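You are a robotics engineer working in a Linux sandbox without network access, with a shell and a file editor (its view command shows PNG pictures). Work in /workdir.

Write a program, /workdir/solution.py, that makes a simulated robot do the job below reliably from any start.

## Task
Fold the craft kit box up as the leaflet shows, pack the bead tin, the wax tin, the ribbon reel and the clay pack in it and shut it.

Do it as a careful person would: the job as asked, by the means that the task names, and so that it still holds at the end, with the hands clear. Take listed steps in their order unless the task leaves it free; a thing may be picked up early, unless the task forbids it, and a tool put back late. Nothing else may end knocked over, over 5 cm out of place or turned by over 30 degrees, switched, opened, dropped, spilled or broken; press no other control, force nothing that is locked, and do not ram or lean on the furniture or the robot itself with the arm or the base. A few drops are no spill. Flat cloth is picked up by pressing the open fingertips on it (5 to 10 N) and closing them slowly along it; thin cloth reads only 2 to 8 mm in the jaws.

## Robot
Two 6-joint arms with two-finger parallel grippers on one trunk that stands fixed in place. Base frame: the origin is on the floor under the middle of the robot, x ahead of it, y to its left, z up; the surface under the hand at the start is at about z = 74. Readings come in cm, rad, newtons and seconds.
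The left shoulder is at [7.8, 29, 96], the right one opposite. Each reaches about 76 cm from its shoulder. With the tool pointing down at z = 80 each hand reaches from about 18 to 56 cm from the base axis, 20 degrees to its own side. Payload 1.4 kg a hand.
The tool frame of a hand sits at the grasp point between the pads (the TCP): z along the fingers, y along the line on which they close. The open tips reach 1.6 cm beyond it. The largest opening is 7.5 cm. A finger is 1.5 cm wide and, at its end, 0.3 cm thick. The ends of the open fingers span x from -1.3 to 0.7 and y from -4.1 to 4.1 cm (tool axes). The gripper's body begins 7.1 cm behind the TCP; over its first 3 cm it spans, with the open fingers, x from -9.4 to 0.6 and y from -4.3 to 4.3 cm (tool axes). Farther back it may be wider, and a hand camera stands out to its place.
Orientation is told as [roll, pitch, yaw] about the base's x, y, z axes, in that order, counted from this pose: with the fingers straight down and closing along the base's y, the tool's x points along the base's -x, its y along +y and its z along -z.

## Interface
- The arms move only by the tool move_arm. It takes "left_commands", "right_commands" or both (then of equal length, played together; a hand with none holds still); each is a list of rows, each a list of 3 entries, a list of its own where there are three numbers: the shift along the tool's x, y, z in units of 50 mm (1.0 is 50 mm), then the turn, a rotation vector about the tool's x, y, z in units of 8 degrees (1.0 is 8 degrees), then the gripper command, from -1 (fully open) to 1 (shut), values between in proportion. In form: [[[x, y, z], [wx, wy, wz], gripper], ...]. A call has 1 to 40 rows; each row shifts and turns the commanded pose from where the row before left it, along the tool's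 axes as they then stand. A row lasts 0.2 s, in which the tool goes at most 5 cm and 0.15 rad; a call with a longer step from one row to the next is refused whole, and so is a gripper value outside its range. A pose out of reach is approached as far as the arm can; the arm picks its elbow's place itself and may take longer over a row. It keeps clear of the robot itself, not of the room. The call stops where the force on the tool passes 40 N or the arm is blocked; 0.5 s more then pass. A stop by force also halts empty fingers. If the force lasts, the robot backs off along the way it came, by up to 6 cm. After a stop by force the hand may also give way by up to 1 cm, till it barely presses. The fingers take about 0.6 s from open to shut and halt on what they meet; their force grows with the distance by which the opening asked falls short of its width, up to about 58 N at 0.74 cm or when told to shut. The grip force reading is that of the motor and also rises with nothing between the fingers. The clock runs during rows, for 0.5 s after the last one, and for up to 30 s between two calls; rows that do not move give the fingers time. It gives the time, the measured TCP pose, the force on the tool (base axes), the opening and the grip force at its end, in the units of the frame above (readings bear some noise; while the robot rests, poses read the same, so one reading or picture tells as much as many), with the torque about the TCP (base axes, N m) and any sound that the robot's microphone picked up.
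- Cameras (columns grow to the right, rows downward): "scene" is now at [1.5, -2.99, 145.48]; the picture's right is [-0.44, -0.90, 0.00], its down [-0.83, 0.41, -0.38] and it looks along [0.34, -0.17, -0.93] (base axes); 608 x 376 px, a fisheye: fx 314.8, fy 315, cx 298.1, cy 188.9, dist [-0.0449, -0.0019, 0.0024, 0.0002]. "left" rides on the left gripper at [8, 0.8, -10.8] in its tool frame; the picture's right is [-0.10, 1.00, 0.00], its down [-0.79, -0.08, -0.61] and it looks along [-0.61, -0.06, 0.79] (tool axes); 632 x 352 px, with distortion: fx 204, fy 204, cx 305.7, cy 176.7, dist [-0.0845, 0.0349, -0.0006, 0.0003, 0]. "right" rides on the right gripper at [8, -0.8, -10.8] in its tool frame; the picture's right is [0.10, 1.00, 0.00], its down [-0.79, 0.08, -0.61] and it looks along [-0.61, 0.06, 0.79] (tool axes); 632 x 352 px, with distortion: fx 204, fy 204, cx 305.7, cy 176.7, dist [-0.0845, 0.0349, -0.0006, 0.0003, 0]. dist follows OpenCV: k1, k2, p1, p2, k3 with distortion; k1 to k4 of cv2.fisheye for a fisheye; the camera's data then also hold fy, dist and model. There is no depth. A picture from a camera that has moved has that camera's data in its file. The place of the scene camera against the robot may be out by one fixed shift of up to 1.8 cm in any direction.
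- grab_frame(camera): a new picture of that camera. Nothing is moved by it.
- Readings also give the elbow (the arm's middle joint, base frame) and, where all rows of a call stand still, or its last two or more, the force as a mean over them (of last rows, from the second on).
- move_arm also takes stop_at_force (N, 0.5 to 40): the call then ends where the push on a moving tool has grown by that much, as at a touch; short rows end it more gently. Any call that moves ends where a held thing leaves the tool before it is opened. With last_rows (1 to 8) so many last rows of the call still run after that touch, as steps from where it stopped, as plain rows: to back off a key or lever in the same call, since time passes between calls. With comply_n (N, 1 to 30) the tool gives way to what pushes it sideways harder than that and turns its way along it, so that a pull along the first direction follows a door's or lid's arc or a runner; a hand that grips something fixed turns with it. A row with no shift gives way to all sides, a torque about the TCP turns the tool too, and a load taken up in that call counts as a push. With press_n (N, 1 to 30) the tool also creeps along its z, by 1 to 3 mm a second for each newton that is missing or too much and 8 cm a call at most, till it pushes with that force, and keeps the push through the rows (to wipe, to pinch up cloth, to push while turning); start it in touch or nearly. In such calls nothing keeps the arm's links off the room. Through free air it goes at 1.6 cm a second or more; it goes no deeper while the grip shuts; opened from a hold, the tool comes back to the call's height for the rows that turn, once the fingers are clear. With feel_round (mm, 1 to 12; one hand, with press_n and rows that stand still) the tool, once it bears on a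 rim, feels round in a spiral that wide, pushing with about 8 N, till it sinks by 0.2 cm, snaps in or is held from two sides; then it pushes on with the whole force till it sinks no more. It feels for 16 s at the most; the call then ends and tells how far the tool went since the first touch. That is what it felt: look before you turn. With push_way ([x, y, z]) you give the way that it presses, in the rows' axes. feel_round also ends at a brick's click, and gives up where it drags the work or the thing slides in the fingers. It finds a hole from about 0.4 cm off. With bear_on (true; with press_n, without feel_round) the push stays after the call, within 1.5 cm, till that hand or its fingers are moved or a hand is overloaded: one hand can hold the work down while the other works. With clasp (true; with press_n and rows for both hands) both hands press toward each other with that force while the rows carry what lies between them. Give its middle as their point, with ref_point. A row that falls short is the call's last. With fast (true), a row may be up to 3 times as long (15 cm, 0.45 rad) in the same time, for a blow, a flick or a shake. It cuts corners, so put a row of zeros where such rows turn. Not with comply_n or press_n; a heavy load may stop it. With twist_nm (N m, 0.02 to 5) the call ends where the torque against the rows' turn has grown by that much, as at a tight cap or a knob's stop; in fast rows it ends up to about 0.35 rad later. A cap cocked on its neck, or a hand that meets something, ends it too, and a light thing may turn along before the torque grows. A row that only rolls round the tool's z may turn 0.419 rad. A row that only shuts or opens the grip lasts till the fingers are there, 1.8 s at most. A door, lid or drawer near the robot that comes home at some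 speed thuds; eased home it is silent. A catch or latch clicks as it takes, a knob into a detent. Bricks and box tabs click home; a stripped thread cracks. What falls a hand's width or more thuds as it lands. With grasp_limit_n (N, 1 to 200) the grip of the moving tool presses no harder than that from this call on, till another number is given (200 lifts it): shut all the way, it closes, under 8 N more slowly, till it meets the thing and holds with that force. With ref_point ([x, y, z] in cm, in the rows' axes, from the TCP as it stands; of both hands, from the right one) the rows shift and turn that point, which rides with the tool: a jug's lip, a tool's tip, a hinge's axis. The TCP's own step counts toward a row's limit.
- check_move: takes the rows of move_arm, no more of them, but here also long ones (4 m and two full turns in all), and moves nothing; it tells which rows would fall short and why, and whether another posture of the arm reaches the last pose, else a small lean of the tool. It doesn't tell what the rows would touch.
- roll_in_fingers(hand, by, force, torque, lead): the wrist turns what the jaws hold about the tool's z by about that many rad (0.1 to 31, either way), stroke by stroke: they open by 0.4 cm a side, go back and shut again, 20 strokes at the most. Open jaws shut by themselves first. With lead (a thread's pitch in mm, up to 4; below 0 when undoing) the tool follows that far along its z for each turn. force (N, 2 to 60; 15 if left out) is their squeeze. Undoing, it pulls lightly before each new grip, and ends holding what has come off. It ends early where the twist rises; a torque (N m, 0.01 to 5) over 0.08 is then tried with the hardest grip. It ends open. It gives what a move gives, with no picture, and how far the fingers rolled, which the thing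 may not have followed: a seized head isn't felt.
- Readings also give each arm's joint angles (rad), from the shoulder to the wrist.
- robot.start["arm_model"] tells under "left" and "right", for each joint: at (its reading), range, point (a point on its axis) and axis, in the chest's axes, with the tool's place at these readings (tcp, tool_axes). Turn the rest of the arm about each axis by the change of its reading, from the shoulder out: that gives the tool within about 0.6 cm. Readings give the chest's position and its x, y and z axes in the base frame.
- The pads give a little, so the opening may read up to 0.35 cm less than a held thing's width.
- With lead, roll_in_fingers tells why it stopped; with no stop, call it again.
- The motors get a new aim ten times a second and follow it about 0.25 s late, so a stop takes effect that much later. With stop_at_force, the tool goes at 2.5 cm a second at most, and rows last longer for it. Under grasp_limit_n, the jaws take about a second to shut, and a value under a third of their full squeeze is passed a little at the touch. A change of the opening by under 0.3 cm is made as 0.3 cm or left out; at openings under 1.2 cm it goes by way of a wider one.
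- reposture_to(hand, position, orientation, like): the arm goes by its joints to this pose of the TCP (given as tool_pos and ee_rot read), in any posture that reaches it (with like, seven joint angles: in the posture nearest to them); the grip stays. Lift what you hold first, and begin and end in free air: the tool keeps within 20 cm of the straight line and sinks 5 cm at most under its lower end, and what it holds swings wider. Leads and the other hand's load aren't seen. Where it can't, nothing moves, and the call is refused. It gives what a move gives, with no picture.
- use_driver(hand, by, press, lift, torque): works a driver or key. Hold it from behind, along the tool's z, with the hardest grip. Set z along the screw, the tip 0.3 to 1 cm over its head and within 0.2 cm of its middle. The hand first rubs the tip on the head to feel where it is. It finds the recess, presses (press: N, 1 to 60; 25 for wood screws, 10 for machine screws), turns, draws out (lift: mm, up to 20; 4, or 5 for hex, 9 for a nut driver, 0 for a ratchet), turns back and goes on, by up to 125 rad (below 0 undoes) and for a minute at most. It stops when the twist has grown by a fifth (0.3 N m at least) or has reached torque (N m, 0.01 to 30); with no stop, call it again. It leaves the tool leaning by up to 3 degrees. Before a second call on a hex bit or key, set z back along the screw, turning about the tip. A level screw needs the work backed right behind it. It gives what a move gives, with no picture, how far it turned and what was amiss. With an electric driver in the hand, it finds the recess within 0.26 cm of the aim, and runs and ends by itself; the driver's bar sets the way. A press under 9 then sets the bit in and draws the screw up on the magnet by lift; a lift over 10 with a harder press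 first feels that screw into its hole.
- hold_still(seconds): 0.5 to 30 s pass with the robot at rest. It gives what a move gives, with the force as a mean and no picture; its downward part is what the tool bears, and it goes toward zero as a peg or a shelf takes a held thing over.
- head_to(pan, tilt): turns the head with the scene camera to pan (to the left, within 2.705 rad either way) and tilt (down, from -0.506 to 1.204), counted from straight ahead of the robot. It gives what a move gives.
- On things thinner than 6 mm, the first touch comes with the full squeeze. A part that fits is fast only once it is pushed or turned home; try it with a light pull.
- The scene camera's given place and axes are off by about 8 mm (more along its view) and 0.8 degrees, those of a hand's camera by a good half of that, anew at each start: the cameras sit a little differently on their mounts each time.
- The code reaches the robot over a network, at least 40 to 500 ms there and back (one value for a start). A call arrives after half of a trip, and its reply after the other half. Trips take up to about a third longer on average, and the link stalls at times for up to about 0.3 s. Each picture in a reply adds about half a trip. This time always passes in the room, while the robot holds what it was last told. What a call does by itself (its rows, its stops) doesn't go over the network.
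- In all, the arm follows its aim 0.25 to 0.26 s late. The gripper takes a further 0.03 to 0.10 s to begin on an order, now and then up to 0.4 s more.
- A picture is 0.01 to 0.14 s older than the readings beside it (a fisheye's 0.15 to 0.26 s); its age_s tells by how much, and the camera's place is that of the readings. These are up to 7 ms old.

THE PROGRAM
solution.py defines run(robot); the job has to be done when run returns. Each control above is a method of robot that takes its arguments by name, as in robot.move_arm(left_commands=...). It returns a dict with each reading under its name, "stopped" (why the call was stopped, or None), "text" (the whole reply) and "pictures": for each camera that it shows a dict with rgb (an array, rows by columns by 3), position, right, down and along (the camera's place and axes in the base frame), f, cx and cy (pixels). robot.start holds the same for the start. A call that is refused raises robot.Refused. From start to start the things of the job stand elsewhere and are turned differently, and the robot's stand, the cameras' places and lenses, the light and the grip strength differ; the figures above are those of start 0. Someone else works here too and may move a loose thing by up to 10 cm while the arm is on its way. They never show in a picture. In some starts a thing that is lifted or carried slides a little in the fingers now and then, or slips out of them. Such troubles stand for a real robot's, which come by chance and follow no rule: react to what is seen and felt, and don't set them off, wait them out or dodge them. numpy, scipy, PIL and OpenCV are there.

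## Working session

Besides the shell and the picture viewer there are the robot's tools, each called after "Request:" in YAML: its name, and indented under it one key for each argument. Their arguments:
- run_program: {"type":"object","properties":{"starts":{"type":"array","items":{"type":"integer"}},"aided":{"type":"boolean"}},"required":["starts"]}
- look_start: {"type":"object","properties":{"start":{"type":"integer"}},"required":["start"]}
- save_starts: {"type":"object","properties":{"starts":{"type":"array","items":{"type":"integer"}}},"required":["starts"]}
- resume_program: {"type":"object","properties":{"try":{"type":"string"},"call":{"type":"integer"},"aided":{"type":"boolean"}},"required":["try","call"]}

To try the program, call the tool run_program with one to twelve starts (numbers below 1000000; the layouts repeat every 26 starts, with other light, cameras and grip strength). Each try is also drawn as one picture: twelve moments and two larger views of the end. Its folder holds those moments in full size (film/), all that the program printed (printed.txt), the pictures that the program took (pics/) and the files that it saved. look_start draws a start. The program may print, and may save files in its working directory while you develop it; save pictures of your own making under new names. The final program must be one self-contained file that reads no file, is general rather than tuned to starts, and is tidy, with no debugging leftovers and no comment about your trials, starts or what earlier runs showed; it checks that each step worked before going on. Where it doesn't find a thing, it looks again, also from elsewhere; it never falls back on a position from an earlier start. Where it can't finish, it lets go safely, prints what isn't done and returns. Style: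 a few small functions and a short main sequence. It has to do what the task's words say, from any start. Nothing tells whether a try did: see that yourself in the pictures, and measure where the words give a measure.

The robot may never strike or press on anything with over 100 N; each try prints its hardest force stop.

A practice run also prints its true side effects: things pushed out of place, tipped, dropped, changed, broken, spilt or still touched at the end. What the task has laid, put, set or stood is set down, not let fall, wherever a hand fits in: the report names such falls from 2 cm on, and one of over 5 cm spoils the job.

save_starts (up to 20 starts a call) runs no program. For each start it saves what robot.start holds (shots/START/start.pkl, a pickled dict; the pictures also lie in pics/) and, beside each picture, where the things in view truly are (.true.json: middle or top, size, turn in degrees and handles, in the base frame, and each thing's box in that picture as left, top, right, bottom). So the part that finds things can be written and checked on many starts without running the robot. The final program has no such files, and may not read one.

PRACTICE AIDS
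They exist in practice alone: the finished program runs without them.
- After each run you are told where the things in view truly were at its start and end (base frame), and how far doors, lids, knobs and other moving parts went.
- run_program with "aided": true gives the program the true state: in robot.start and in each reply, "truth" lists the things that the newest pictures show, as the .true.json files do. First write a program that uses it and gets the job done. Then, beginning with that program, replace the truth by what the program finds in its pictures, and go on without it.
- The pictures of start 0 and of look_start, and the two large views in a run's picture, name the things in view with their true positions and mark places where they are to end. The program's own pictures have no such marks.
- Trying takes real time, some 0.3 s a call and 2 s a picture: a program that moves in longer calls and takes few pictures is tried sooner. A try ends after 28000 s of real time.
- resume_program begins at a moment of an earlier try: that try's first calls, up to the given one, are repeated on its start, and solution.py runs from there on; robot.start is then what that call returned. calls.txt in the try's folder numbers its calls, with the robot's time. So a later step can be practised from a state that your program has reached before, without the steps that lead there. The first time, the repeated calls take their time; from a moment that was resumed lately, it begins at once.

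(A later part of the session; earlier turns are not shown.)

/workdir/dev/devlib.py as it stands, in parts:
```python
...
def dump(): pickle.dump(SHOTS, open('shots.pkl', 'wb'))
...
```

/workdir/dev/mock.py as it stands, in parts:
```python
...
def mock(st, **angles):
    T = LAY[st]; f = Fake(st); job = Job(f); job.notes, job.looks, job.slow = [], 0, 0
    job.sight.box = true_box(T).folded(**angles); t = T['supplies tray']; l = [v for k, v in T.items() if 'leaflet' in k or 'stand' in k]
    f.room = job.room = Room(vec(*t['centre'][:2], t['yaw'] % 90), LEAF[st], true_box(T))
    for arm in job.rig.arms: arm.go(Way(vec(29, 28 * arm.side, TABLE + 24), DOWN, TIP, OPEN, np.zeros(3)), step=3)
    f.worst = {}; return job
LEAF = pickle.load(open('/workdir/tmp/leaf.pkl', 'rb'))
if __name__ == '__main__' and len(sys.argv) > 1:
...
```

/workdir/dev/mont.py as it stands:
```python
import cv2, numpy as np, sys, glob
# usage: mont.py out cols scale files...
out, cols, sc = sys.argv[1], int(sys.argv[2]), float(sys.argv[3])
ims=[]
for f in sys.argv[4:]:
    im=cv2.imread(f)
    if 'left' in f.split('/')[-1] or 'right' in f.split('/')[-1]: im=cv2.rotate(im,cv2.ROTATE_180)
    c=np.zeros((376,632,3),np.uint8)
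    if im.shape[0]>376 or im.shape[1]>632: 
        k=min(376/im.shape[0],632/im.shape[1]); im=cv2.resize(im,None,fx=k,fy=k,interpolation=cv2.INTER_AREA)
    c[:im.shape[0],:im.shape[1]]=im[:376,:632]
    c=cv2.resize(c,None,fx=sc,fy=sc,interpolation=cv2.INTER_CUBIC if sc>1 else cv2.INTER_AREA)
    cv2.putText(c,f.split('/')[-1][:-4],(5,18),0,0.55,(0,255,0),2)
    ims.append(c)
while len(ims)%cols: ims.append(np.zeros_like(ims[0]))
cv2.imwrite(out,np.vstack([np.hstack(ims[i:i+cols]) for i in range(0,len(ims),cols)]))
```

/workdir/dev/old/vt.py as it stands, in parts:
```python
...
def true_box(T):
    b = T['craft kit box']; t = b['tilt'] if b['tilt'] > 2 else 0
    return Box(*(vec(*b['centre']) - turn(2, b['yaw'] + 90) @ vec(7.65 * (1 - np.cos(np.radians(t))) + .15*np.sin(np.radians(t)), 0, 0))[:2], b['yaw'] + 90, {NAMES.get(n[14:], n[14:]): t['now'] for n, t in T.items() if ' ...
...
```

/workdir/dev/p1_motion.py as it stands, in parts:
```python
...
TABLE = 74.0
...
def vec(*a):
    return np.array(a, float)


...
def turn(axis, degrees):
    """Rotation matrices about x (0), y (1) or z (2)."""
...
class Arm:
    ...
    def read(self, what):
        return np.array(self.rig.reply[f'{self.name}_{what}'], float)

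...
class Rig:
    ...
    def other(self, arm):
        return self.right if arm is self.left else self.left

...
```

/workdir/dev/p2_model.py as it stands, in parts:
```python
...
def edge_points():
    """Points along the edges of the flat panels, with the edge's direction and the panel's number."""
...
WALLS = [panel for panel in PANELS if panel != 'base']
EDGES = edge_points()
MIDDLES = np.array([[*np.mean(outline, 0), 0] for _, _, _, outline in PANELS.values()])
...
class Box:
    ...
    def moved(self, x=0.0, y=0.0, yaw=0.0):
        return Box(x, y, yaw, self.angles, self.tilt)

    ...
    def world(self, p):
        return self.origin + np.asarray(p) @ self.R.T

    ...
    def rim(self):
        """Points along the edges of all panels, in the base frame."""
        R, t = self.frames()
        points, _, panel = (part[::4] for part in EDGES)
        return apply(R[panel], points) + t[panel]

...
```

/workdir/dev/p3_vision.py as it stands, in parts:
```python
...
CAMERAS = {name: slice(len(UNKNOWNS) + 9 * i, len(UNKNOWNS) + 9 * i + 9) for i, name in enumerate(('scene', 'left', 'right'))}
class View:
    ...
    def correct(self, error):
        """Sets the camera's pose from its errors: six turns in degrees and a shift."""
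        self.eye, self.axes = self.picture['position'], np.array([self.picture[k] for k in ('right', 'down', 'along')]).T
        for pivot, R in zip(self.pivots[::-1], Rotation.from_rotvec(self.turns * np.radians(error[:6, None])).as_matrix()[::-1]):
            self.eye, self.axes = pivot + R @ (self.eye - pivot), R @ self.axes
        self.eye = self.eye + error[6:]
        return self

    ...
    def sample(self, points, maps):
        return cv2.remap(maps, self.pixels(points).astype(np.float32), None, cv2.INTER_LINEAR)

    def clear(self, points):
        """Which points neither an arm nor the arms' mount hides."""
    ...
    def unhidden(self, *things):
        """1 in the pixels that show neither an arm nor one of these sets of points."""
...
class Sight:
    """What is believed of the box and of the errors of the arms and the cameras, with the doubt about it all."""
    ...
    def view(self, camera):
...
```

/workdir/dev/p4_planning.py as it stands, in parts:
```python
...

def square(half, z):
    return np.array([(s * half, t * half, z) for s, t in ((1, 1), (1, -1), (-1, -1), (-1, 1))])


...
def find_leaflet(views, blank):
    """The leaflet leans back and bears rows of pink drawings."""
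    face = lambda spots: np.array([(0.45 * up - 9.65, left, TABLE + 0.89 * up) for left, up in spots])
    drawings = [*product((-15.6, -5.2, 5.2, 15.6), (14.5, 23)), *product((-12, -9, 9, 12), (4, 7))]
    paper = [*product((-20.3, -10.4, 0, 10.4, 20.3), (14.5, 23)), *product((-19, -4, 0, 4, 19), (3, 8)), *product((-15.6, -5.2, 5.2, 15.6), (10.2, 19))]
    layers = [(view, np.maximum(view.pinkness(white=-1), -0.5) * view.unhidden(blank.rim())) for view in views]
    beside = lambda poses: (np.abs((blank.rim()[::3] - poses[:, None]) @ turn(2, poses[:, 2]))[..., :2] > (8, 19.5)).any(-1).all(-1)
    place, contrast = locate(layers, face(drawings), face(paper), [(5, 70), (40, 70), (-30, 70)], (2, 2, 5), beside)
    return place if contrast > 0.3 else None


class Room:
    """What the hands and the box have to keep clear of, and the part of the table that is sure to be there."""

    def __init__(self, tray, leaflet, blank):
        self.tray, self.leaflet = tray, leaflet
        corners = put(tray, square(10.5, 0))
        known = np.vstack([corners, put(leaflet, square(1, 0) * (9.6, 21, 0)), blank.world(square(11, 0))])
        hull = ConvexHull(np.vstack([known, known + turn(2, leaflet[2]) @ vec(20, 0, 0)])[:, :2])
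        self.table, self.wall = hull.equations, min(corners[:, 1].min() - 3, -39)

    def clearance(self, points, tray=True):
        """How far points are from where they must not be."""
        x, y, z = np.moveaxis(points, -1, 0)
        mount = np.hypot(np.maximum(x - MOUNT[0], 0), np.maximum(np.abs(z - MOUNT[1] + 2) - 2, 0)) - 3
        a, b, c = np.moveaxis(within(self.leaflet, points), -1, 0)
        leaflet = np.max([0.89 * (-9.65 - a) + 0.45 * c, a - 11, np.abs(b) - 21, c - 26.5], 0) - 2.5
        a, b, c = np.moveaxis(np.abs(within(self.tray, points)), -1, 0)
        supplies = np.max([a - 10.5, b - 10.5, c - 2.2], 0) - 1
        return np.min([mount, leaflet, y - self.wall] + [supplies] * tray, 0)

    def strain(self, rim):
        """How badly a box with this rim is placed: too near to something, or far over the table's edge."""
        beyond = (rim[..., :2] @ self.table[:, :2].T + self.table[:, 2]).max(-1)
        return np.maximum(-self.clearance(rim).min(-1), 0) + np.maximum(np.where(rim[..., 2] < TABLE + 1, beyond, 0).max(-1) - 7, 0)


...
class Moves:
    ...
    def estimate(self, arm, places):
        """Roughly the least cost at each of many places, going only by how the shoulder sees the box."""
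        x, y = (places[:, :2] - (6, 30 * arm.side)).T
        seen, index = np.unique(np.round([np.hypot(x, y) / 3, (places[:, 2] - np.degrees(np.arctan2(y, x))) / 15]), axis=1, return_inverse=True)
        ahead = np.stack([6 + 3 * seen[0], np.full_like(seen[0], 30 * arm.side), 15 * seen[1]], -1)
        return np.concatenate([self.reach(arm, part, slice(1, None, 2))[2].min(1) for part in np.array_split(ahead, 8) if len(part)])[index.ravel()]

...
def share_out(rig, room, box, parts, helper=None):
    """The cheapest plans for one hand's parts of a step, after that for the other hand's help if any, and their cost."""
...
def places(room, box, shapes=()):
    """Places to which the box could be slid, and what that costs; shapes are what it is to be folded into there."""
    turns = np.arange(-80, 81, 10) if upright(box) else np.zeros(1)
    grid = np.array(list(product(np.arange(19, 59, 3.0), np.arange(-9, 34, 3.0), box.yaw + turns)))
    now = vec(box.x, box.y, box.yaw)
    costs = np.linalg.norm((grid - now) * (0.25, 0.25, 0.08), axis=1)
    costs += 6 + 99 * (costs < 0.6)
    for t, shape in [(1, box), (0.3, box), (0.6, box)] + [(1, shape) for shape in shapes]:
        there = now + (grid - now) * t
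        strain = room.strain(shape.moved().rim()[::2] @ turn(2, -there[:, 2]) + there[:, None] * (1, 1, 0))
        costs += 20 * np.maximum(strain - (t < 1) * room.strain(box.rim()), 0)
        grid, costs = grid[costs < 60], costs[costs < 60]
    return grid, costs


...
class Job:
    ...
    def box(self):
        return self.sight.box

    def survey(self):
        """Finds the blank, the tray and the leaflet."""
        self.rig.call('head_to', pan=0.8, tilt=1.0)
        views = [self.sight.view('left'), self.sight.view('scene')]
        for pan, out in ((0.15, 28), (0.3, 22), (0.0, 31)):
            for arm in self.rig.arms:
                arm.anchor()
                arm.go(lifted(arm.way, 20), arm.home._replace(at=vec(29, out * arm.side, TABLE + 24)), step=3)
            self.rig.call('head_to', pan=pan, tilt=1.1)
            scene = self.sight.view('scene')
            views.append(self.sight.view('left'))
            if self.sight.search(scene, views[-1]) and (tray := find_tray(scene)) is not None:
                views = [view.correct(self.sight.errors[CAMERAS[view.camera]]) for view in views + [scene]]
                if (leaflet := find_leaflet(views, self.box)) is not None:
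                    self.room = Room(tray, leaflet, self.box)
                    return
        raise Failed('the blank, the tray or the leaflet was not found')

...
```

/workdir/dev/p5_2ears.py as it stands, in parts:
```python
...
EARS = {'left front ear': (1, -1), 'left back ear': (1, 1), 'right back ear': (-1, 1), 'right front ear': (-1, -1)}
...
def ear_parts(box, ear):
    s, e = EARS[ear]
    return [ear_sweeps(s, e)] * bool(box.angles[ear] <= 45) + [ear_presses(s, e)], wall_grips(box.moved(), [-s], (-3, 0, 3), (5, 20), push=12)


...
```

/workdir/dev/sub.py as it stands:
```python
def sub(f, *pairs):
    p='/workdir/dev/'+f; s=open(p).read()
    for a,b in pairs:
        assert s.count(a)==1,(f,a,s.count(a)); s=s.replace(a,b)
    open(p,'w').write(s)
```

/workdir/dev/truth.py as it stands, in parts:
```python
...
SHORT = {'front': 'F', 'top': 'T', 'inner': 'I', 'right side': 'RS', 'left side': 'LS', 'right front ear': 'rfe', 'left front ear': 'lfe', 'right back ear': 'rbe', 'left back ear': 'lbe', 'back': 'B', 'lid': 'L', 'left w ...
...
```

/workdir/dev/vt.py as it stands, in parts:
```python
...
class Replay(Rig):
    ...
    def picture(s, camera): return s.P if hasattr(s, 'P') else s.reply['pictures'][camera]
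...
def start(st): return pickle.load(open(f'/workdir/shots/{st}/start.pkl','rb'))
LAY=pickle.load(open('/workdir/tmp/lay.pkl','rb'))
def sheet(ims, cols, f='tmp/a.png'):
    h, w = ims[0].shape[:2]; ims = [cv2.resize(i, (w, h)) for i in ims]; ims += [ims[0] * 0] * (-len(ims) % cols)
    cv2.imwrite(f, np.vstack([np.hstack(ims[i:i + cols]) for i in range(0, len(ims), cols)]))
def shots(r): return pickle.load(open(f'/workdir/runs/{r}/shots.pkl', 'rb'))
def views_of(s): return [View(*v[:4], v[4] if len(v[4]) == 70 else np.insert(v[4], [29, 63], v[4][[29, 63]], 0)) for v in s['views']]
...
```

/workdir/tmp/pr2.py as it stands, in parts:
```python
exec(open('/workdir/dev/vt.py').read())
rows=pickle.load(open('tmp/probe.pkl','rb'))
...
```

```bash
cd /workdir && cat > tmp/d1.py <<'EOF'
import sys; a=sys.argv[1:]; sys.argv=sys.argv[:1]
exec(open('/workdir/dev/mock.py').read())
for st,ear in zip(a[::2],a[1::2]):
    job=mock(int(st),left_side=80,right_side=80); box=job.box; ear=[e for e in EARS if SHORT[e]==ear][0]
    parts,helper=ear_parts(box,ear); grid,costs=places(job.room,box)
    hopes=costs+np.min([sum(p.estimate(arm,grid) for p in parts)+helper.estimate(job.rig.other(arm),grid) for arm in job.rig.arms],0)
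    print(st,ear,'box',vec(box.x,box.y,box.yaw),'tray',job.room.tray,'leaf',job.room.leaflet,len(grid),'x',grid[:,0].min(),'yaw',grid[:,2].min(),grid[:,2].max())
    out=[]
    for i in np.argsort(hopes)[:300:3]:
        c,pl=share_out(job.rig,job.room,box.moved(*grid[i]),parts,helper); out.append((round(c+costs[i]),grid[i].round(),round(costs[i]),round(hopes[i]),['%s%d'%(p.arm.name[0],p.cost) for p in pl]))
    for o in sorted(out,key=lambda o:o[0])[:4]: print('  ',*o)
EOF
python3 tmp/d1.py 19 lbe 21 lbe 23 lbe & python3 tmp/d1.py 12 lbe 20 lbe 4 lbe > tmp/o2.txt; wait; cat tmp/o2.txt
```

```text
19 left back ear box [48.  21.5 -2. ] tray [ 54.1 -10.8  59. ] leaf [ 59.6  58.1 -10. ] 113 x 46.0 yaw -42.0 28.0
   210 [49. 15. 18.] 22 61 ['r5', 'l174', 'l8']
   217 [49.  9.  8.] 48 103 ['r18', 'l142', 'l8']
   265 [52. 12. 18.] 32 65 ['r37', 'l184', 'l11']
   313 [49. 18.  8.] 7 45 ['r3', 'l277', 'l24']
21 left back ear box [42.5 20.7 38. ] tray [57.3 -4.3 43. ] leaf [23.9 59.2 44.1] 287 x 37.0 yaw -42.0 88.0
   40 [43. 18. 18.] 14 35 ['r1', 'l19', 'l4']
   44 [46. 18.  8.] 9 34 ['r1', 'l27', 'l6']
   59 [43. 18.  8.] 34 55 ['r1', 'l18', 'l6']
   63 [40. 24. -2.] 9 33 ['r3', 'l46', 'l4']
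23 left back ear box [ 31.6  20.5 -13. ] tray [ 37.9 -15.8  16. ] leaf [ 50.9  48.6 -10. ] 225 x 28.0 yaw -93.0 27.0
   137 [34.  6. 17.] 10 21 ['r27', 'l95', 'l4']
   140 [31.  9.  7.] 19 31 ['r14', 'l102', 'l4']
   166 [34.  3. 17.] 38 49 ['r59', 'l65', 'l3']
   171 [ 31.  12. -13.] 8 20 ['r3', 'l155', 'l4']
12 left back ear box [42.  11.6  9. ] tray [ 34.5 -20.   52. ] leaf [ 53.8  47.  -19.4] 280 x 37.0 yaw -71.0 89.0
   145 [ 37.   3. -21.] 20 56 ['r19', 'l97', 'l6']
   150 [ 37.   0. -11.] 55 80 ['r43', 'l45', 'l6']
   166 [ 40.   3. -11.] 11 35 ['r1', 'l144', 'l8']
   177 [ 37.   6. -11.] 13 33 ['r0', 'l157', 'l6']
20 left back ear box [39.7 16.  59. ] tray [64.8 -0.9 73. ] leaf [20.  56.1 32.5] 359 x 31.0 yaw -21.0 99.0
   54 [46. 12. 59.] 8 20 ['r3', 'l38', 'l3']
   57 [43. 12. 49.] 15 29 ['r1', 'l36', 'l3']
   61 [43. 12. 39.] 30 44 ['r1', 'l25', 'l3']
   63 [46. 15. 69.] 8 21 ['r13', 'l37', 'l3']
4 left back ear box [38.1 19.3  0. ] tray [37.4 -8.6 71. ] leaf [54.4 59.4 -5. ] 249 x 37.0 yaw -80.0 40.0
   113 [ 40.  15. -10.] 7 29 ['r20', 'l78', 'l6']
   117 [ 40.  12. -10.] 26 54 ['r55', 'l29', 'l6']
   130 [ 43.  12. -10.] 19 55 ['r38', 'l63', 'l8']
   141 [40. 12.  0.] 44 63 ['r35', 'l55', 'l6']
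```

```bash
cd /workdir && python3 - <<'EOF'
exec(open('/workdir/dev/vt.py').read())
LEAF = pickle.load(open('/workdir/tmp/leaf.pkl', 'rb'))
ims=[]
for r,st in (('052_start0',0),('052_start10',10),('052_start13',13),('052_start20',20),('051_start4',4),('051_start12',12)):
    s=shots(r)[0]; v=[x for x in views_of(s) if x.camera=='scene'][0]; v.correct(s['errors'][CAMERAS['scene']])
    xs,ys=np.meshgrid(np.arange(100,0,-.25),np.arange(70,-50,-.25),indexing='ij')
    im=v.sample(np.stack([xs,ys,xs*0+TABLE],-1),v.picture['rgb'])[...,::-1].copy()
    P=lambda p:(int((70-p[1])*4),int((100-p[0])*4))
    for x in range(20,81,20): cv2.line(im,P((x,70)),P((x,-50)),(0,255,0),1); cv2.putText(im,str(x),P((x,69)),0,.4,(0,0,255))
    cv2.line(im,P((0,0)),P((100,0)),(0,255,0),1); cv2.putText(im,str(st),(5,15),0,.6,(255,0,0),2); ims.append(im)
sheet(ims,3)
EOF
python3 dev/mont.py tmp/b.png 3 .8 shots/{19,23,21}/pics/000_scene.png; python3 -c "
import cv2,numpy as np
a,b=cv2.imread('/workdir/tmp/a.png'),cv2.imread('/workdir/tmp/b.png'); b=cv2.resize(b,(a.shape[1],int(b.shape[0]*a.shape[1]/b.shape[1]))); cv2.imwrite('/workdir/tmp/a.png',np.vstack([a,b]))"
```

```text
(no output)
```

View /workdir/tmp/a.png

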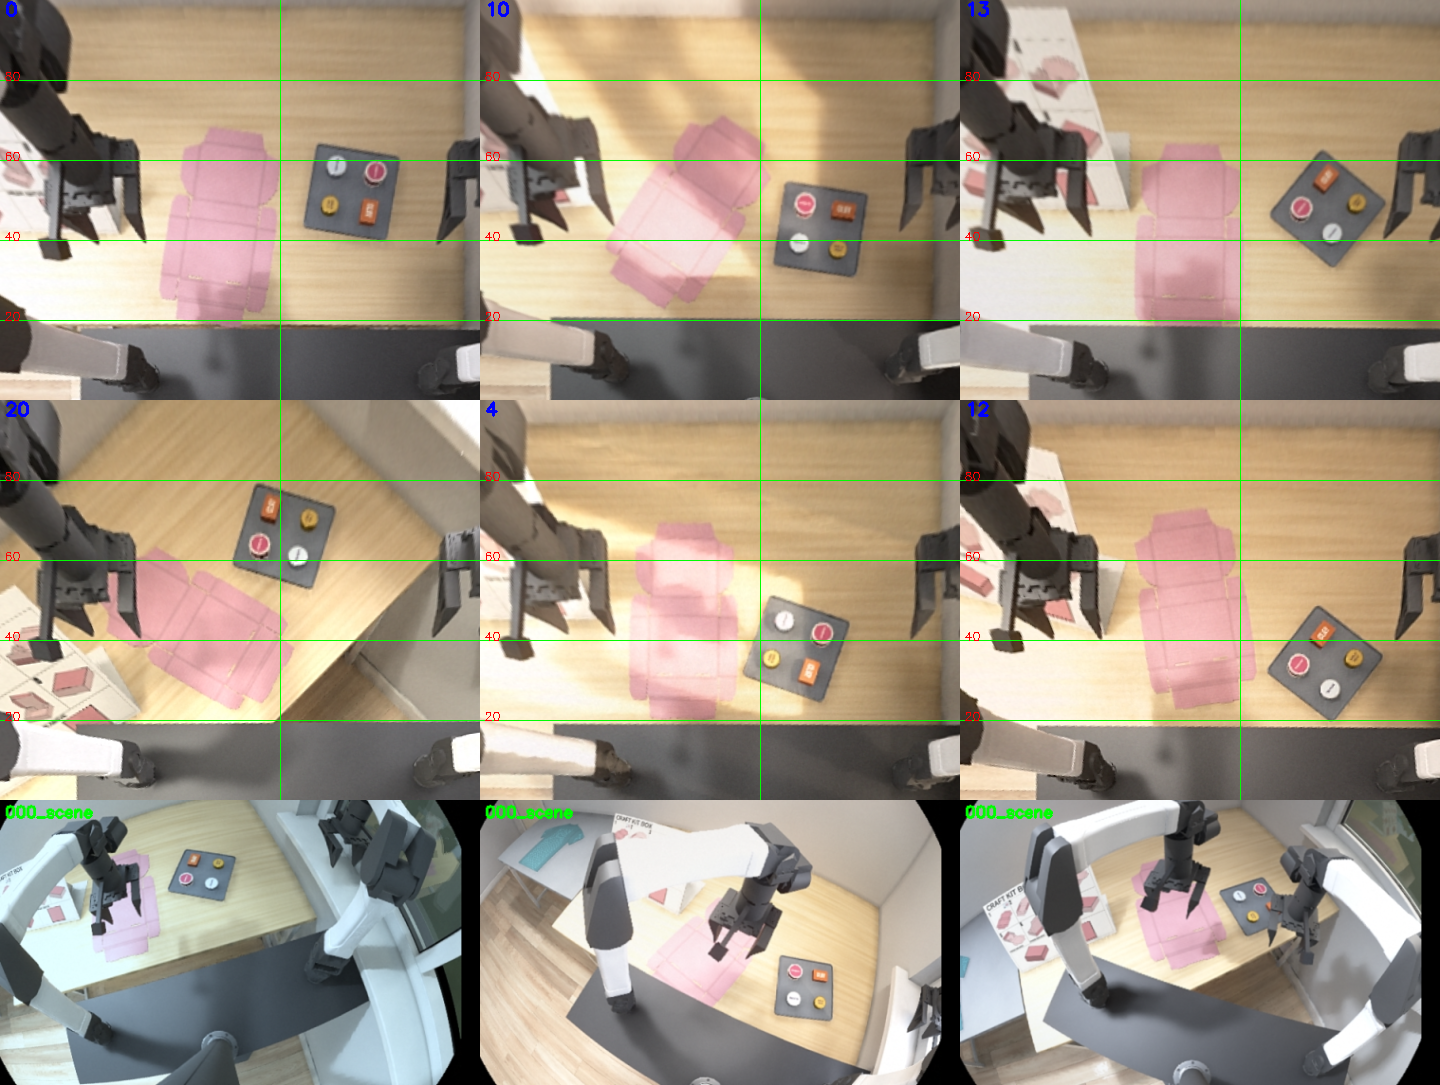

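```bash
cd /workdir && python3 - <<'EOF'
exec(open('dev/sub.py').read())
sub('p4_planning.py',
 ('''class Room:''', '''def find_table(view, blank):
    """How far the bright table is seen to go from the blank towards the robot."""
    points = blank.origin + turn(2, np.arange(100, 281, 5))[:, None, :, 0] * np.arange(8, 40, 0.5)[:, None]
    light, seen = view.sample(points, view.maps[..., 1]), view.sample(points, view.unhidden())
    bright = (light > np.percentile(light[:, :10][seen[:, :10] > 0.9], 30) - 0.22) & (seen > 0.9)
    return points[np.arange(len(points)), np.maximum(np.cumprod(bright, 1).sum(1) - 4, 0)]


class Room:'''),
 ("def __init__(self, tray, leaflet, blank):", "def __init__(self, tray, leaflet, table):"),
 ("blank.world(square(11, 0))])", "table])"),
 ("np.maximum(np.where(rim[..., 2] < TABLE + 1, beyond, 0).max(-1) - 7, 0)", "np.maximum(np.where(rim[..., 2] < TABLE + 1, beyond, 0).max(-1) - 10, 0)"),
 ("Room(tray, leaflet, self.box)", "Room(tray, leaflet, find_table(scene, self.box))"))
sub('mock.py', ("LEAF[st], true_box(T))", "LEAF[st], TAB[st])"), ("LEAF = pickle", "TAB = pickle.load(open('/workdir/tmp/tab.pkl', 'rb'))\nLEAF = pickle"))
EOF
python3 - <<'EOF'
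exec(open('/workdir/dev/vt.py').read())
LEAF = pickle.load(open('/workdir/tmp/leaf.pkl', 'rb'))
ims=[];TAB={}
runs={0:'052_start0',10:'052_start10',13:'052_start13',20:'052_start20',4:'051_start4',12:'051_start12',14:'051_start14'}
for st in range(26):
    b=true_box(LAY[st])
    if st in runs:
        s=shots(runs[st])[0]; v=[x for x in views_of(s) if x.camera=='scene'][0]; v.correct(s['errors'][CAMERAS['scene']])
    else:
        v=Sight(Replay(start(st))).view('scene'); un=v.unhidden(); img=v.maps[...,1]
        v.maps[...,1]=np.where((un<.5)&(cv2.remap(np.ones_like(un),*np.meshgrid(np.arange(608,dtype='f'),np.arange(376,dtype='f')),0)>0),np.percentile(img,70),img); v.unhidden=lambda:np.ones_like(un)
    t=find_table(v,b)
    if st not in runs: t[:,0]=np.maximum(t[:,0],21)
    TAB[st]=t
    xs,ys=np.meshgrid(np.arange(70,5,-.33),np.arange(50,-35,-.33),indexing='ij')
    im=v.sample(np.stack([xs,ys,xs*0+TABLE],-1),v.picture['rgb'])[...,::-1].copy()
    P=lambda p:(int((50-p[1])*3.03),int((70-p[0])*3.03))
    for p in t: cv2.circle(im,P(p),2,(255,0,0),-1)
    cv2.putText(im,str(st),(5,15),0,.6,(0,255,0),2); ims.append(im)
sheet(ims,7); pickle.dump(TAB,open('tmp/tab.pkl','wb'))
EOF
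```

```text
(no output)
```

View /workdir/tmp/a.png

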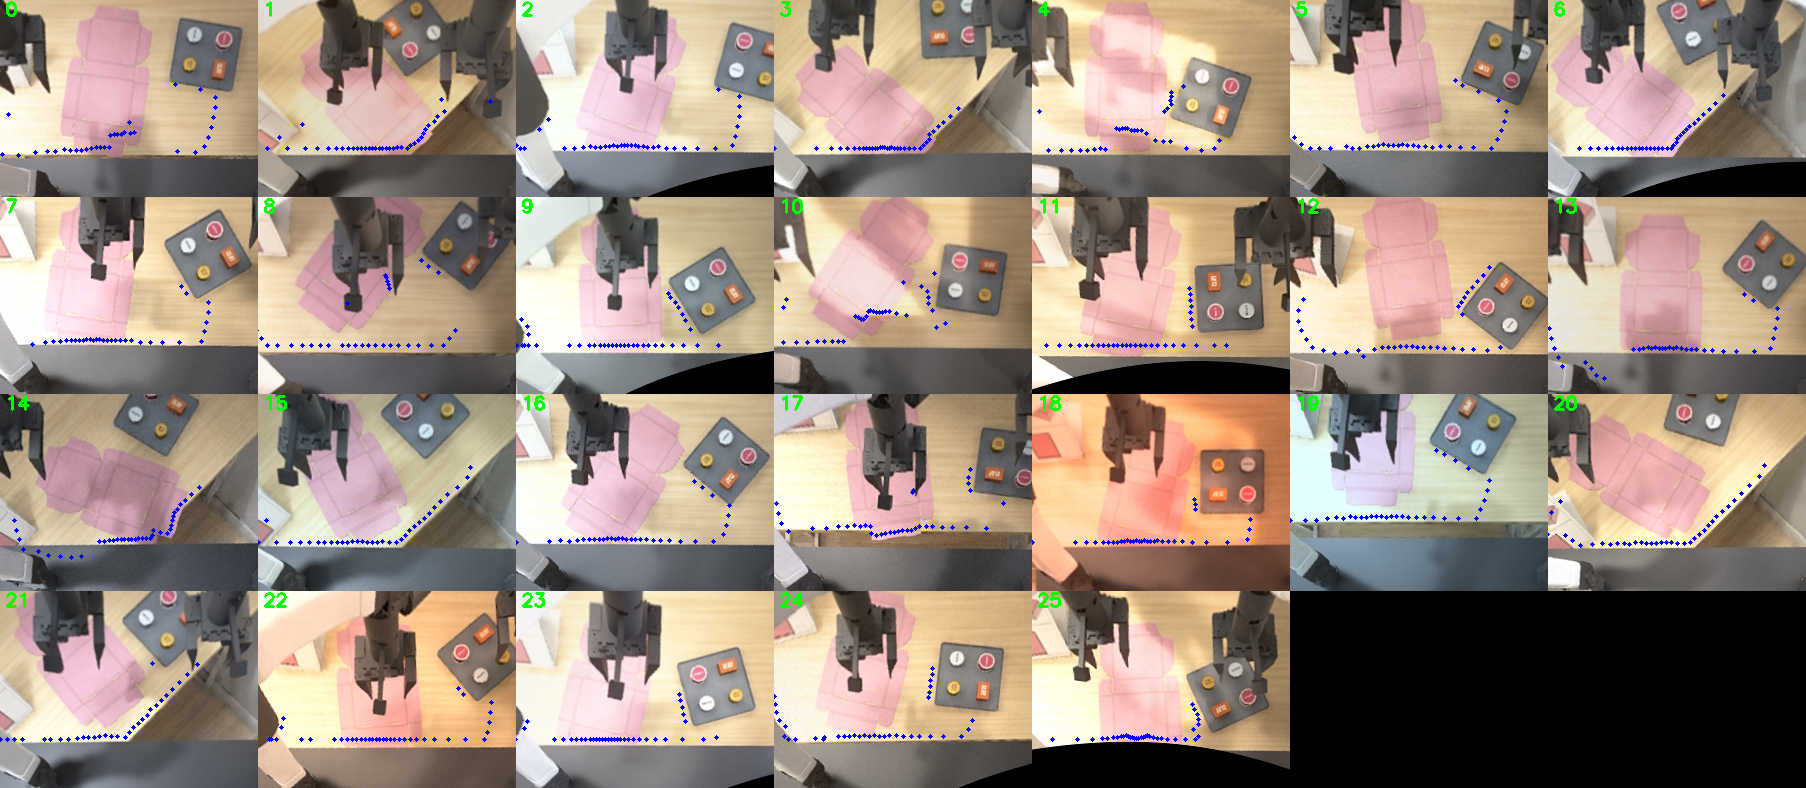

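```bash
cd /workdir && python3 - <<'EOF'
exec(open('dev/sub.py').read())
sub('p4_planning.py',
 ("""    light, seen = view.sample(points, view.maps[..., 1]), view.sample(points, view.unhidden())
    bright = (light > np.percentile(light[:, :10][seen[:, :10] > 0.9], 30) - 0.22) & (seen > 0.9)
""", """    light, seen = view.sample(points, view.maps[..., 1]), view.clear(points.reshape(-1, 3)).reshape(len(points), -1)
    bright = (light > np.percentile(light[seen], 50) - 0.33) & seen
"""),
 ("np.maximum(np.where(rim[..., 2] < TABLE + 1, beyond, 0).max(-1) - 10, 0)", "np.where(rim[..., 2] < TABLE + 1, beyond - OVERHANG, 0).max(-1, initial=0)"),
 ("def square(half, z):", "# How far each point of the box's rim may lie beyond the table's edge.\nOVERHANG = 2.5 + np.maximum(-7.65 - EDGES[0][::SPARSE, 0], 0)\n\n\ndef square(half, z):"),
 ("shape.moved().rim()[::2] @", "shape.moved().rim() @"), ("blank.rim()[::3]", "blank.rim()[::2]"))
sub('p2_model.py', ("part[::4] for part in EDGES", "part[::SPARSE] for part in EDGES"), ("EDGES = edge_points()", "EDGES, SPARSE = edge_points(), 7"))
EOF
python3 - <<'EOF'
exec(open('/workdir/dev/vt.py').read())
TAB=pickle.load(open('tmp/tab.pkl','rb'))
runs={0:'052_start0',10:'052_start10',13:'052_start13',20:'052_start20',4:'051_start4',12:'051_start12',14:'051_start14'}
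for st in runs:
    s=shots(runs[st])[0]; v=[x for x in views_of(s) if x.camera=='scene'][0]; v.correct(s['errors'][CAMERAS['scene']])
    TAB[st]=find_table(v,true_box(LAY[st])); print(st,*['%d,%d'%tuple(p[:2]) for p in TAB[st][::3]])
pickle.dump(TAB,open('tmp/tab.pkl','wb'))
EOF
(python3 dev/mock.py "raise_sides(job); job.notes=[]; fold_ears(job)" $(seq 0 12) > tmp/m1.txt 2>&1 &) ; python3 dev/mock.py "raise_sides(job); job.notes=[]; fold_ears(job)" $(seq 13 25) > tmp/m2.txt 2>&1; sleep 15; cat tmp/m1.txt tmp/m2.txt | grep -E "[lr]([3-9][0-9]|[0-9]{3})|FAIL|room|apart"
```

```text
0 31,50 21,51 21,35 22,27 22,22 22,18 22,14 22,9 22,3 21,-5 24,-18 34,-21 42,-8
10 35,47 24,54 22,42 22,32 22,26 22,21 22,17 22,12 22,5 22,-5 27,-15 38,-2 46,-11
13 26,49 21,36 22,25 22,19 22,15 22,13 22,10 22,7 22,3 21,-3 21,-19 29,-25 37,-14
20 34,48 23,50 22,37 22,28 22,22 22,17 22,12 22,7 22,1 26,-2 31,-7 37,-13 46,-21
4 32,49 22,53 22,38 22,30 22,24 22,20 22,16 23,12 22,6 22,-3 28,-7 36,1 41,-2
12 35,47 25,46 22,35 22,25 22,18 22,13 22,8 22,2 22,-4 21,-17 35,-6 40,-10 46,-15
14 28,45 22,35 22,22 22,16 22,12 22,8 23,5 22,1 24,0 25,-6 29,-7 33,-9 39,-15
1 (33,11,43) >l0(43,15,33) r14+l11+l4 >l0(43,18,33) l0+r8+r4 >l0(46,27,63) l2+r59+r13 >l11(28,24,-17) l0+r15+r28 | c99 t313 p70 cpu29/14 apart(1.37, 'work')
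14 (34,7,69) >l0(31,6,49) r0+l6+l3 >r0(37,-3,69) l2+r8+r4 >l0(37,-3,109) l2+r16+r3 r0+l12+l4 | c96 t308 p67 cpu12/3 room(-4.4, 'work', 27, array([17., 25., 88.]))
16 (36,17,-33) l0+r9+r4 >l0(34,24,-53) r2+l11+l3 >l2(31,3,27) r0+l7+l4 >r2(52,9,-13) l0+r7+r6 | c89 t290 p61 cpu12/3 apart(0.87, 'work')
20 (39,16,59) r0+l10+l3 >r0(34,3,59) l3+r6+r4 >l3(40,-3,109) l2+r9+r3 r0+l12+l4 | c87 t287 p61 cpu7/2 room(-4.64, 'work', 0, array([18., 23., 88.]))
21 (42,20,38) >l0(46,27,38) l2+r8+r4 >l0(49,18,18) r3+l36+l16 >l2(34,9,38) r0+l11+l4 >l0(28,15,18) >l4(25,27,-42) l0+r29+r3 | c104 t328 p73 cpu22/9 room(-2.23, 'work', 2, array([34., 37., 82.]))
23 (31,20,-13) >r2(28,9,7) l2+r21+r9 >l2(28,3,17) r56+l13+l4 >r13(40,9,-13) r0+l27+l29 >l0(46,9,-23) l0+r14+r4 | c101 t309 p70 cpu23/8
```

```bash
cd /workdir; ls runs | tr '\n' ' '; grep -l "click" runs/*/log.txt runs/*/printed.txt 2>/dev/null
```

```text
003_start0 004_start0 005_start0 006_start0 007_start0 008_start0 009_start0 010_start0 011_start0 012_start0 013_start0 014_start0 015_start0 016_start0 017_start0 018_start0 019_start0 020_start0 021_start0 022_start0 023_start0 024_start0 025_start0 026_start0 027_start0 028_start0 029_start0 030_start0 031_start0 032_start0 033_start0 034_start0 035_start0 036_start0 037_start0 038_start0 039_start0 040_start0 041_start0 042_start0 043_start0 044_start0 045_start0 046_start0 047_start0 047_start2 047_start4 047_start5 047_start7 047_start8 048_start0 048_start1 048_start16 048_start4 049_start0 049_start1 049_start16 049_start4 050_start1 051_start10 051_start12 051_start14 051_start20 051_start4 052_start0 052_start10 052_start13 052_start20 053_start0 054_start13 055_start0 runs/032_start0/log.txt
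```

```bash
cd /workdir && cut -c1-170 runs/031_start0/log.txt | head -42; cut -c1-170 runs/032_start0/log.txt | head -34
```

```text
nudge t542 r at 0.1,-8.0,2.5 err 0.1,0.1,0.4 F -2,-2,3 w0.3 | box 47.5 13.5 74.2 y-6 t0 lfe85 LS83 rfe86 lbe90 RS92 rbe87
free t550 r at -13.1,-45.3,24.0 err -0.1,-0.1,0.0 F -0,1,0 w5.0 | box 47.6 13.6 74.2 y-6 t0 RS86
PLAN front left {'flip': 0, 'roll': 0, 'slant': 10, 'u': 2} cost 5 slack 0.21 mount 17.2 gap 99.0
PLAN front right {'flip': 1, 'v': -3, 'slant': 20, 'lean': 20} cost 20 slack 0.67 mount 1.7 gap 4.3
held t558 l at 1.9,8.3,1.9 err 0.0,0.0,0.0 F -2,1,1 w0.2 | box 48.1 14.0 74.2 y-2 t0 LS90 rfe85
moved t559 l at 2.0,8.6,1.9 err 0.0,-0.2,0.1 F 3,-1,0 w0.2 | box 45.9 14.5 74.2 y-2 t0 
PLAN front right {'flip': 1, 'v': -3, 'slant': 10, 'lean': 20} cost 20 slack 0.19 mount 1.9 gap 3.3
tilt t562 l at 2.1,8.6,3.6 err 1.4,-0.2,0.1 F -2,-0,1 w0.2 | box 47.9 14.4 76.5 y-3 t14 LS89 B8
down t568 r at -19.9,-4.0,9.0 err 0.4,-0.6,-0.0 F 0,-1,1 w0.0 | box 47.2 14.5 76.8 y-3 t16 B9
k2 [1.5 0.  1. ] t569 r at -17.4,-3.7,8.8 err 0.6,-0.3,0.7 F -3,-3,1 w0.0 | box 47.6 14.5 76.7 y-3 t15 F2
k3 [1.9 0.  0.4] t570 r at -16.9,-3.5,10.3 err 0.3,-0.4,-0.1 F -2,-0,-0 w0.0 | box 47.9 14.5 76.7 y-2 t15 I3 T4 F7 B8
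k4 [1.8 0.  0. ] t572 r at -16.7,-3.5,10.7 err -1.2,-0.5,-1.8 F -2,-1,-1 w0.0 | box 48.0 14.4 76.8 y-2 t15 I4 T5 F8 LS90
k5 [ 1.6 -0.   0.1] t573 r at -15.2,-3.4,11.5 err -1.4,-0.6,-1.4 F -4,-3,1 w0.0 | box 47.8 14.4 75.9 y-1 t11 I8 T10 F21 B9
k6 [ 1.5 -0.   0.4] t574 r at -14.2,-3.7,10.9 err -1.5,-0.5,-1.1 F -3,-2,0 w0.0 | box 47.8 14.8 75.0 y-1 t6 F35 B6
k7 [ 2.  -0.1  0.1] t575 r at -11.7,-3.5,8.2 err -0.7,-0.2,-0.3 F -3,-2,2 w0.0 | box 47.6 15.1 74.5 y0 t2 lfe88 T9 F61 rfe86 B-1
k8 [3.3 0.4 2.4] t580 r at -8.3,-3.7,8.1 err -0.2,-0.3,-0.7 F -2,-1,-1 w0.0 | box 47.4 15.1 74.2 y0 t0 lfe89 I4 T5 F83 rfe89 RS85 B0
k9 [ 3.4  0.2 -0.1] t581 r at -7.2,-3.7,8.2 err -0.3,-0.3,0.0 F -4,-3,1 w0.0 | box 47.4 15.1 74.1 y0 t0 lfe90 I6 T8 F91 rfe90
k10 [ 2.9  0.7 -3. ] t583 r at -6.0,-3.5,7.4 err 0.1,-0.2,0.2 F -2,-1,6 w3.0 | box 47.5 15.1 74.1 y1 t0 lfe92 I12 T36 rfe92
k11 [ 1.4  0.5 -3.6] t585 r at -5.2,-3.4,6.0 err 0.3,0.0,0.0 F 1,-1,5 w4.8 | box 47.5 15.1 74.1 y1 t0 lfe90 T70 F90 rfe96 RS86
k12 [-0.1  0.4 -3.7] t586 r at -5.2,-3.4,4.7 err 0.2,0.0,-0.1 F -0,-1,6 w4.8 | box 47.5 15.1 74.1 y1 t0 I11 T97 rfe94 RS90
k13 [-1.7  0.1 -4.9] t590 r at -6.0,-3.5,2.2 err -0.3,-0.0,-1.1 F 2,0,4 w4.2 | box 47.4 15.1 74.1 y0 t0 I58 T98 rfe90
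k14 [-3.4  0.2 -3.5] t592 r at -6.2,-3.3,2.2 err 0.2,0.1,-0.3 F 2,-2,6 w3.5 | box 47.3 15.1 74.1 y0 t0 
k15 [-0.5  0.  -0.6] t593 r at -6.0,-3.5,2.2 err 1.0,0.2,0.1 F 0,-2,2 w2.2 | box 47.0 15.2 74.1 y-2 t0 I59
k16 [0. 0. 0.] t594 r at -6.5,-3.4,2.3 err 1.2,0.4,0.3 F 2,3,4 w2.0 | box 47.0 15.2 74.1 y-2 t0 I66 T94 F89
squeezed t595 r at -6.5,-3.4,2.3 err 1.2,0.4,0.3 F 1,2,4 w1.9 | box 47.0 15.2 74.1 y-2 t0 I68 T93
open t597 r at -6.6,-3.4,2.3 err 1.0,0.4,0.3 F 1,-1,0 w3.1 | box 47.0 15.2 74.1 y-2 t0 I62 T92 F88
moved t606 l at 1.6,8.5,1.7 err 1.6,-0.4,-0.2 F 5,-0,14 w0.2 | box 43.2 15.3 74.2 y2 t0 lfe87 I36 T57 F52 LS89 rfe86 RS86
   STOP stopped in row 1 (left hand): the force on the tool passed its limit at 44 N (the readings are from after the 
PLAN tip left {'u': 2, 'slant': 50} cost 24 slack 0.13 mount 3.0 gap 99.0
1.4
held t618 l at 2.3,8.6,1.9 err 0.1,-0.2,-0.1 F -1,-1,1 w0.2 | box 43.2 14.9 74.2 y3 t0 lfe86 F50 rfe85
k0 t619 l at 2.6,8.4,2.9 err 0.1,-0.3,-0.0 F 0,-0,0 w0.2 | box 40.9 15.2 75.7 y5 t10 LS88 B7
k1 t620 l at 2.6,8.4,3.9 err 0.5,-0.4,0.1 F 1,-1,-0 w0.2 | box 39.3 15.4 77.2 y6 t19 LS89 B12
k2 t622 l at 2.5,8.5,4.8 err 1.0,-0.4,0.2 F -0,0,1 w0.2 | box 37.8 15.8 78.6 y6 t27 LS88 B17
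k3 t624 l at 2.3,8.5,5.3 err 1.3,-0.5,-0.1 F -1,1,3 w0.2 | box 35.8 16.2 80.0 y8 t41 lfe87 LS89 lbe89 B32 lw1
k4 t625 l at 2.1,8.7,5.5 err 1.7,-0.5,-0.4 F -1,0,2 w0.2 | box 34.0 16.9 80.8 y9 t55 LS90 rbe86 B50
k5 t627 l at 1.6,8.6,5.3 err 1.9,-0.5,-0.7 F -1,1,3 w0.2 | box 32.2 17.7 81.3 y10 t70 rbe87 B70
k6 t628 l at 1.0,8.7,5.2 err 1.4,-0.4,-0.5 F 1,-0,4 w0.2 | box 33.7 18.0 81.8 y10 t83 rbe89 B83
k7 t632 l at 2.2,8.5,5.3 err -0.4,0.2,-0.3 F 0,0,0 w0.2 | box 26.8 17.7 80.2 y11 t50 rbe86 B49
open t633 l at 4.1,8.4,5.3 err -0.1,0.1,-0.4 F 1,0,-1 w4.0 | box 25.3 17.4 77.8 y11 t28 lfe86 LS84 B31
up t636 l at 4.2,8.5,22.2 err 0.1,0.1,0.2 F 0,1,-2 w4.0 | box 25.3 17.4 77.8 y11 t28 
end t637 l at 7.0,11.5,23.9 err -0.0,0.0,-0.1 F -2,0,-0 w4.0 | box 25.3 17.4 77.8 y11 t28 
low t596 r at -6.0,-2.7,2.7 err -0.3,0.3,1.7 F 1,-1,3 w4.2 | box 47.4 15.1 74.1 y0 t0 LS90 rfe89 F87 I44 T87 lbe90 RS89 lfe89 rbe87
in t597 r at -6.7,-2.7,2.5 err -0.1,0.3,1.6 F -0,-0,3 w2.4 | box 47.4 15.1 74.1 y0 t0 rfe90 F88 I55 T97 RS90 lfe90
S25 t599 r at -6.9,-2.7,2.5 err -0.1,0.3,1.6 F -2,-1,4 w1.9 | box 47.4 15.1 74.1 y0 t0 F89 I64 T96
S40 t600 r at -6.9,-2.7,2.5 err -0.1,0.3,1.6 F -2,-1,5 w1.9 | box 47.4 15.1 74.1 y0 t0 T95
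S200 t602 r at -6.9,-2.7,2.5 err -0.1,0.3,1.6 F -4,-0,3 w1.8 | box 47.4 15.1 74.1 y0 t0 I69 T92
l6 t603 r at -6.9,-2.7,2.5 err 0.1,0.3,1.4 F -3,-1,3 w1.8 | box 47.4 15.1 74.1 y0 t0 I70 T91
l12 t604 r at -7.1,-2.7,2.6 err -0.1,0.3,1.5 F 0,2,6 w1.4 | box 47.4 15.1 74.1 y0 t0 I94 T76
l-4 t607 r at -7.6,-2.9,2.3 err -0.6,-0.4,1.2 F 4,8,12 w0.8 | box 47.4 14.8 74.1 y1 t0 F90 I109 T71 RS88
   SOUND heard: click, click
open t608 r at -8.8,-5.0,0.6 err -1.8,-2.5,-0.5 F 4,5,7 w3.1 | box 47.3 14.7 74.1 y1 t0 I100 T80 RS89
moved t619 l at 1.9,8.6,1.9 err 0.1,-0.2,0.3 F 2,-1,2 w0.2 | box 42.0 15.7 74.2 y2 t0 I98
PLAN tip left {'u': 2, 'slant': 40} cost 1177 slack -0.14 mount -2.4 gap 99.0
4.2
held t629 l at 1.8,8.6,1.9 err -0.1,-0.1,-0.1 F -1,0,0 w0.2 | box 42.2 15.7 74.3 y3 t1 
k0 t630 l at 2.0,8.4,2.9 err 0.2,-0.1,-0.0 F -0,0,0 w0.2 | box 40.7 16.0 75.6 y5 t9 B7
k1 t632 l at 2.1,8.5,4.0 err 0.6,-0.2,0.2 F -1,0,0 w0.2 | box 39.3 16.1 77.1 y6 t18 B11
k2 t633 l at 2.1,8.5,4.6 err 1.4,-0.4,0.1 F 0,0,2 w0.2 | box 38.7 16.3 78.3 y7 t26 B18
k3 t635 l at 2.0,8.6,5.3 err 2.2,-0.5,-0.1 F -0,0,2 w0.2 | box 37.5 16.6 79.5 y8 t39 lbe89 B33
k4 t636 l at 1.9,8.7,5.4 err 2.5,-0.7,-0.5 F 0,0,3 w0.2 | box 35.9 17.0 80.3 y9 t53 B53 rbe86 lw1
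k5 t638 l at 1.4,8.8,5.7 err 1.5,-0.6,-0.2 F -0,-1,4 w0.2 | box 33.6 17.5 81.3 y10 t70 B70 rbe88
k6 t639 l at 0.9,8.7,5.0 err 3.1,-0.8,-0.7 F -17,6,34 w0.2 | box 37.0 17.9 81.9 y10 t91 T81 lbe106 B91 rbe105
k7 t642 l at 2.1,8.6,5.6 err 0.0,-0.4,-0.0 F 1,-1,4 w0.2 | box 29.0 17.2 81.2 y11 t66 lbe89 B66 rbe88
k8 t644 l at 2.5,8.4,5.1 err 0.1,-0.5,0.6 F -2,-0,10 w0.2 | box 26.8 16.9 79.9 y11 t45 B46 rbe86
k9 t646 l at 2.6,8.5,4.8 err -2.2,0.1,1.4 F -8,2,27 w0.2 | box 26.2 16.8 79.2 y10 t40 B44
k10 t646 l at 2.6,8.5,4.8 err -2.5,0.2,2.8 F -8,1,27 w0.2 | box 26.2 16.8 79.2 y10 t39 
open t648 l at 3.9,8.8,3.8 err -1.6,0.5,1.8 F 0,-0,0 w4.0 | box 25.8 16.7 78.5 y10 t35 B35
up t651 l at 10.6,8.8,24.3 err 6.8,0.1,2.3 F -1,0,-0 w4.0 | box 25.8 16.7 78.5 y10 t35 
end t653 l at 11.7,11.3,24.6 err 5.2,-1.1,0.6 F -1,0,-1 w4.0 | box 25.8 16.7 78.5 y10 t35 
[('craft kit box left lid wing', 0.8), ('craft kit box lid', -0.3)]
```

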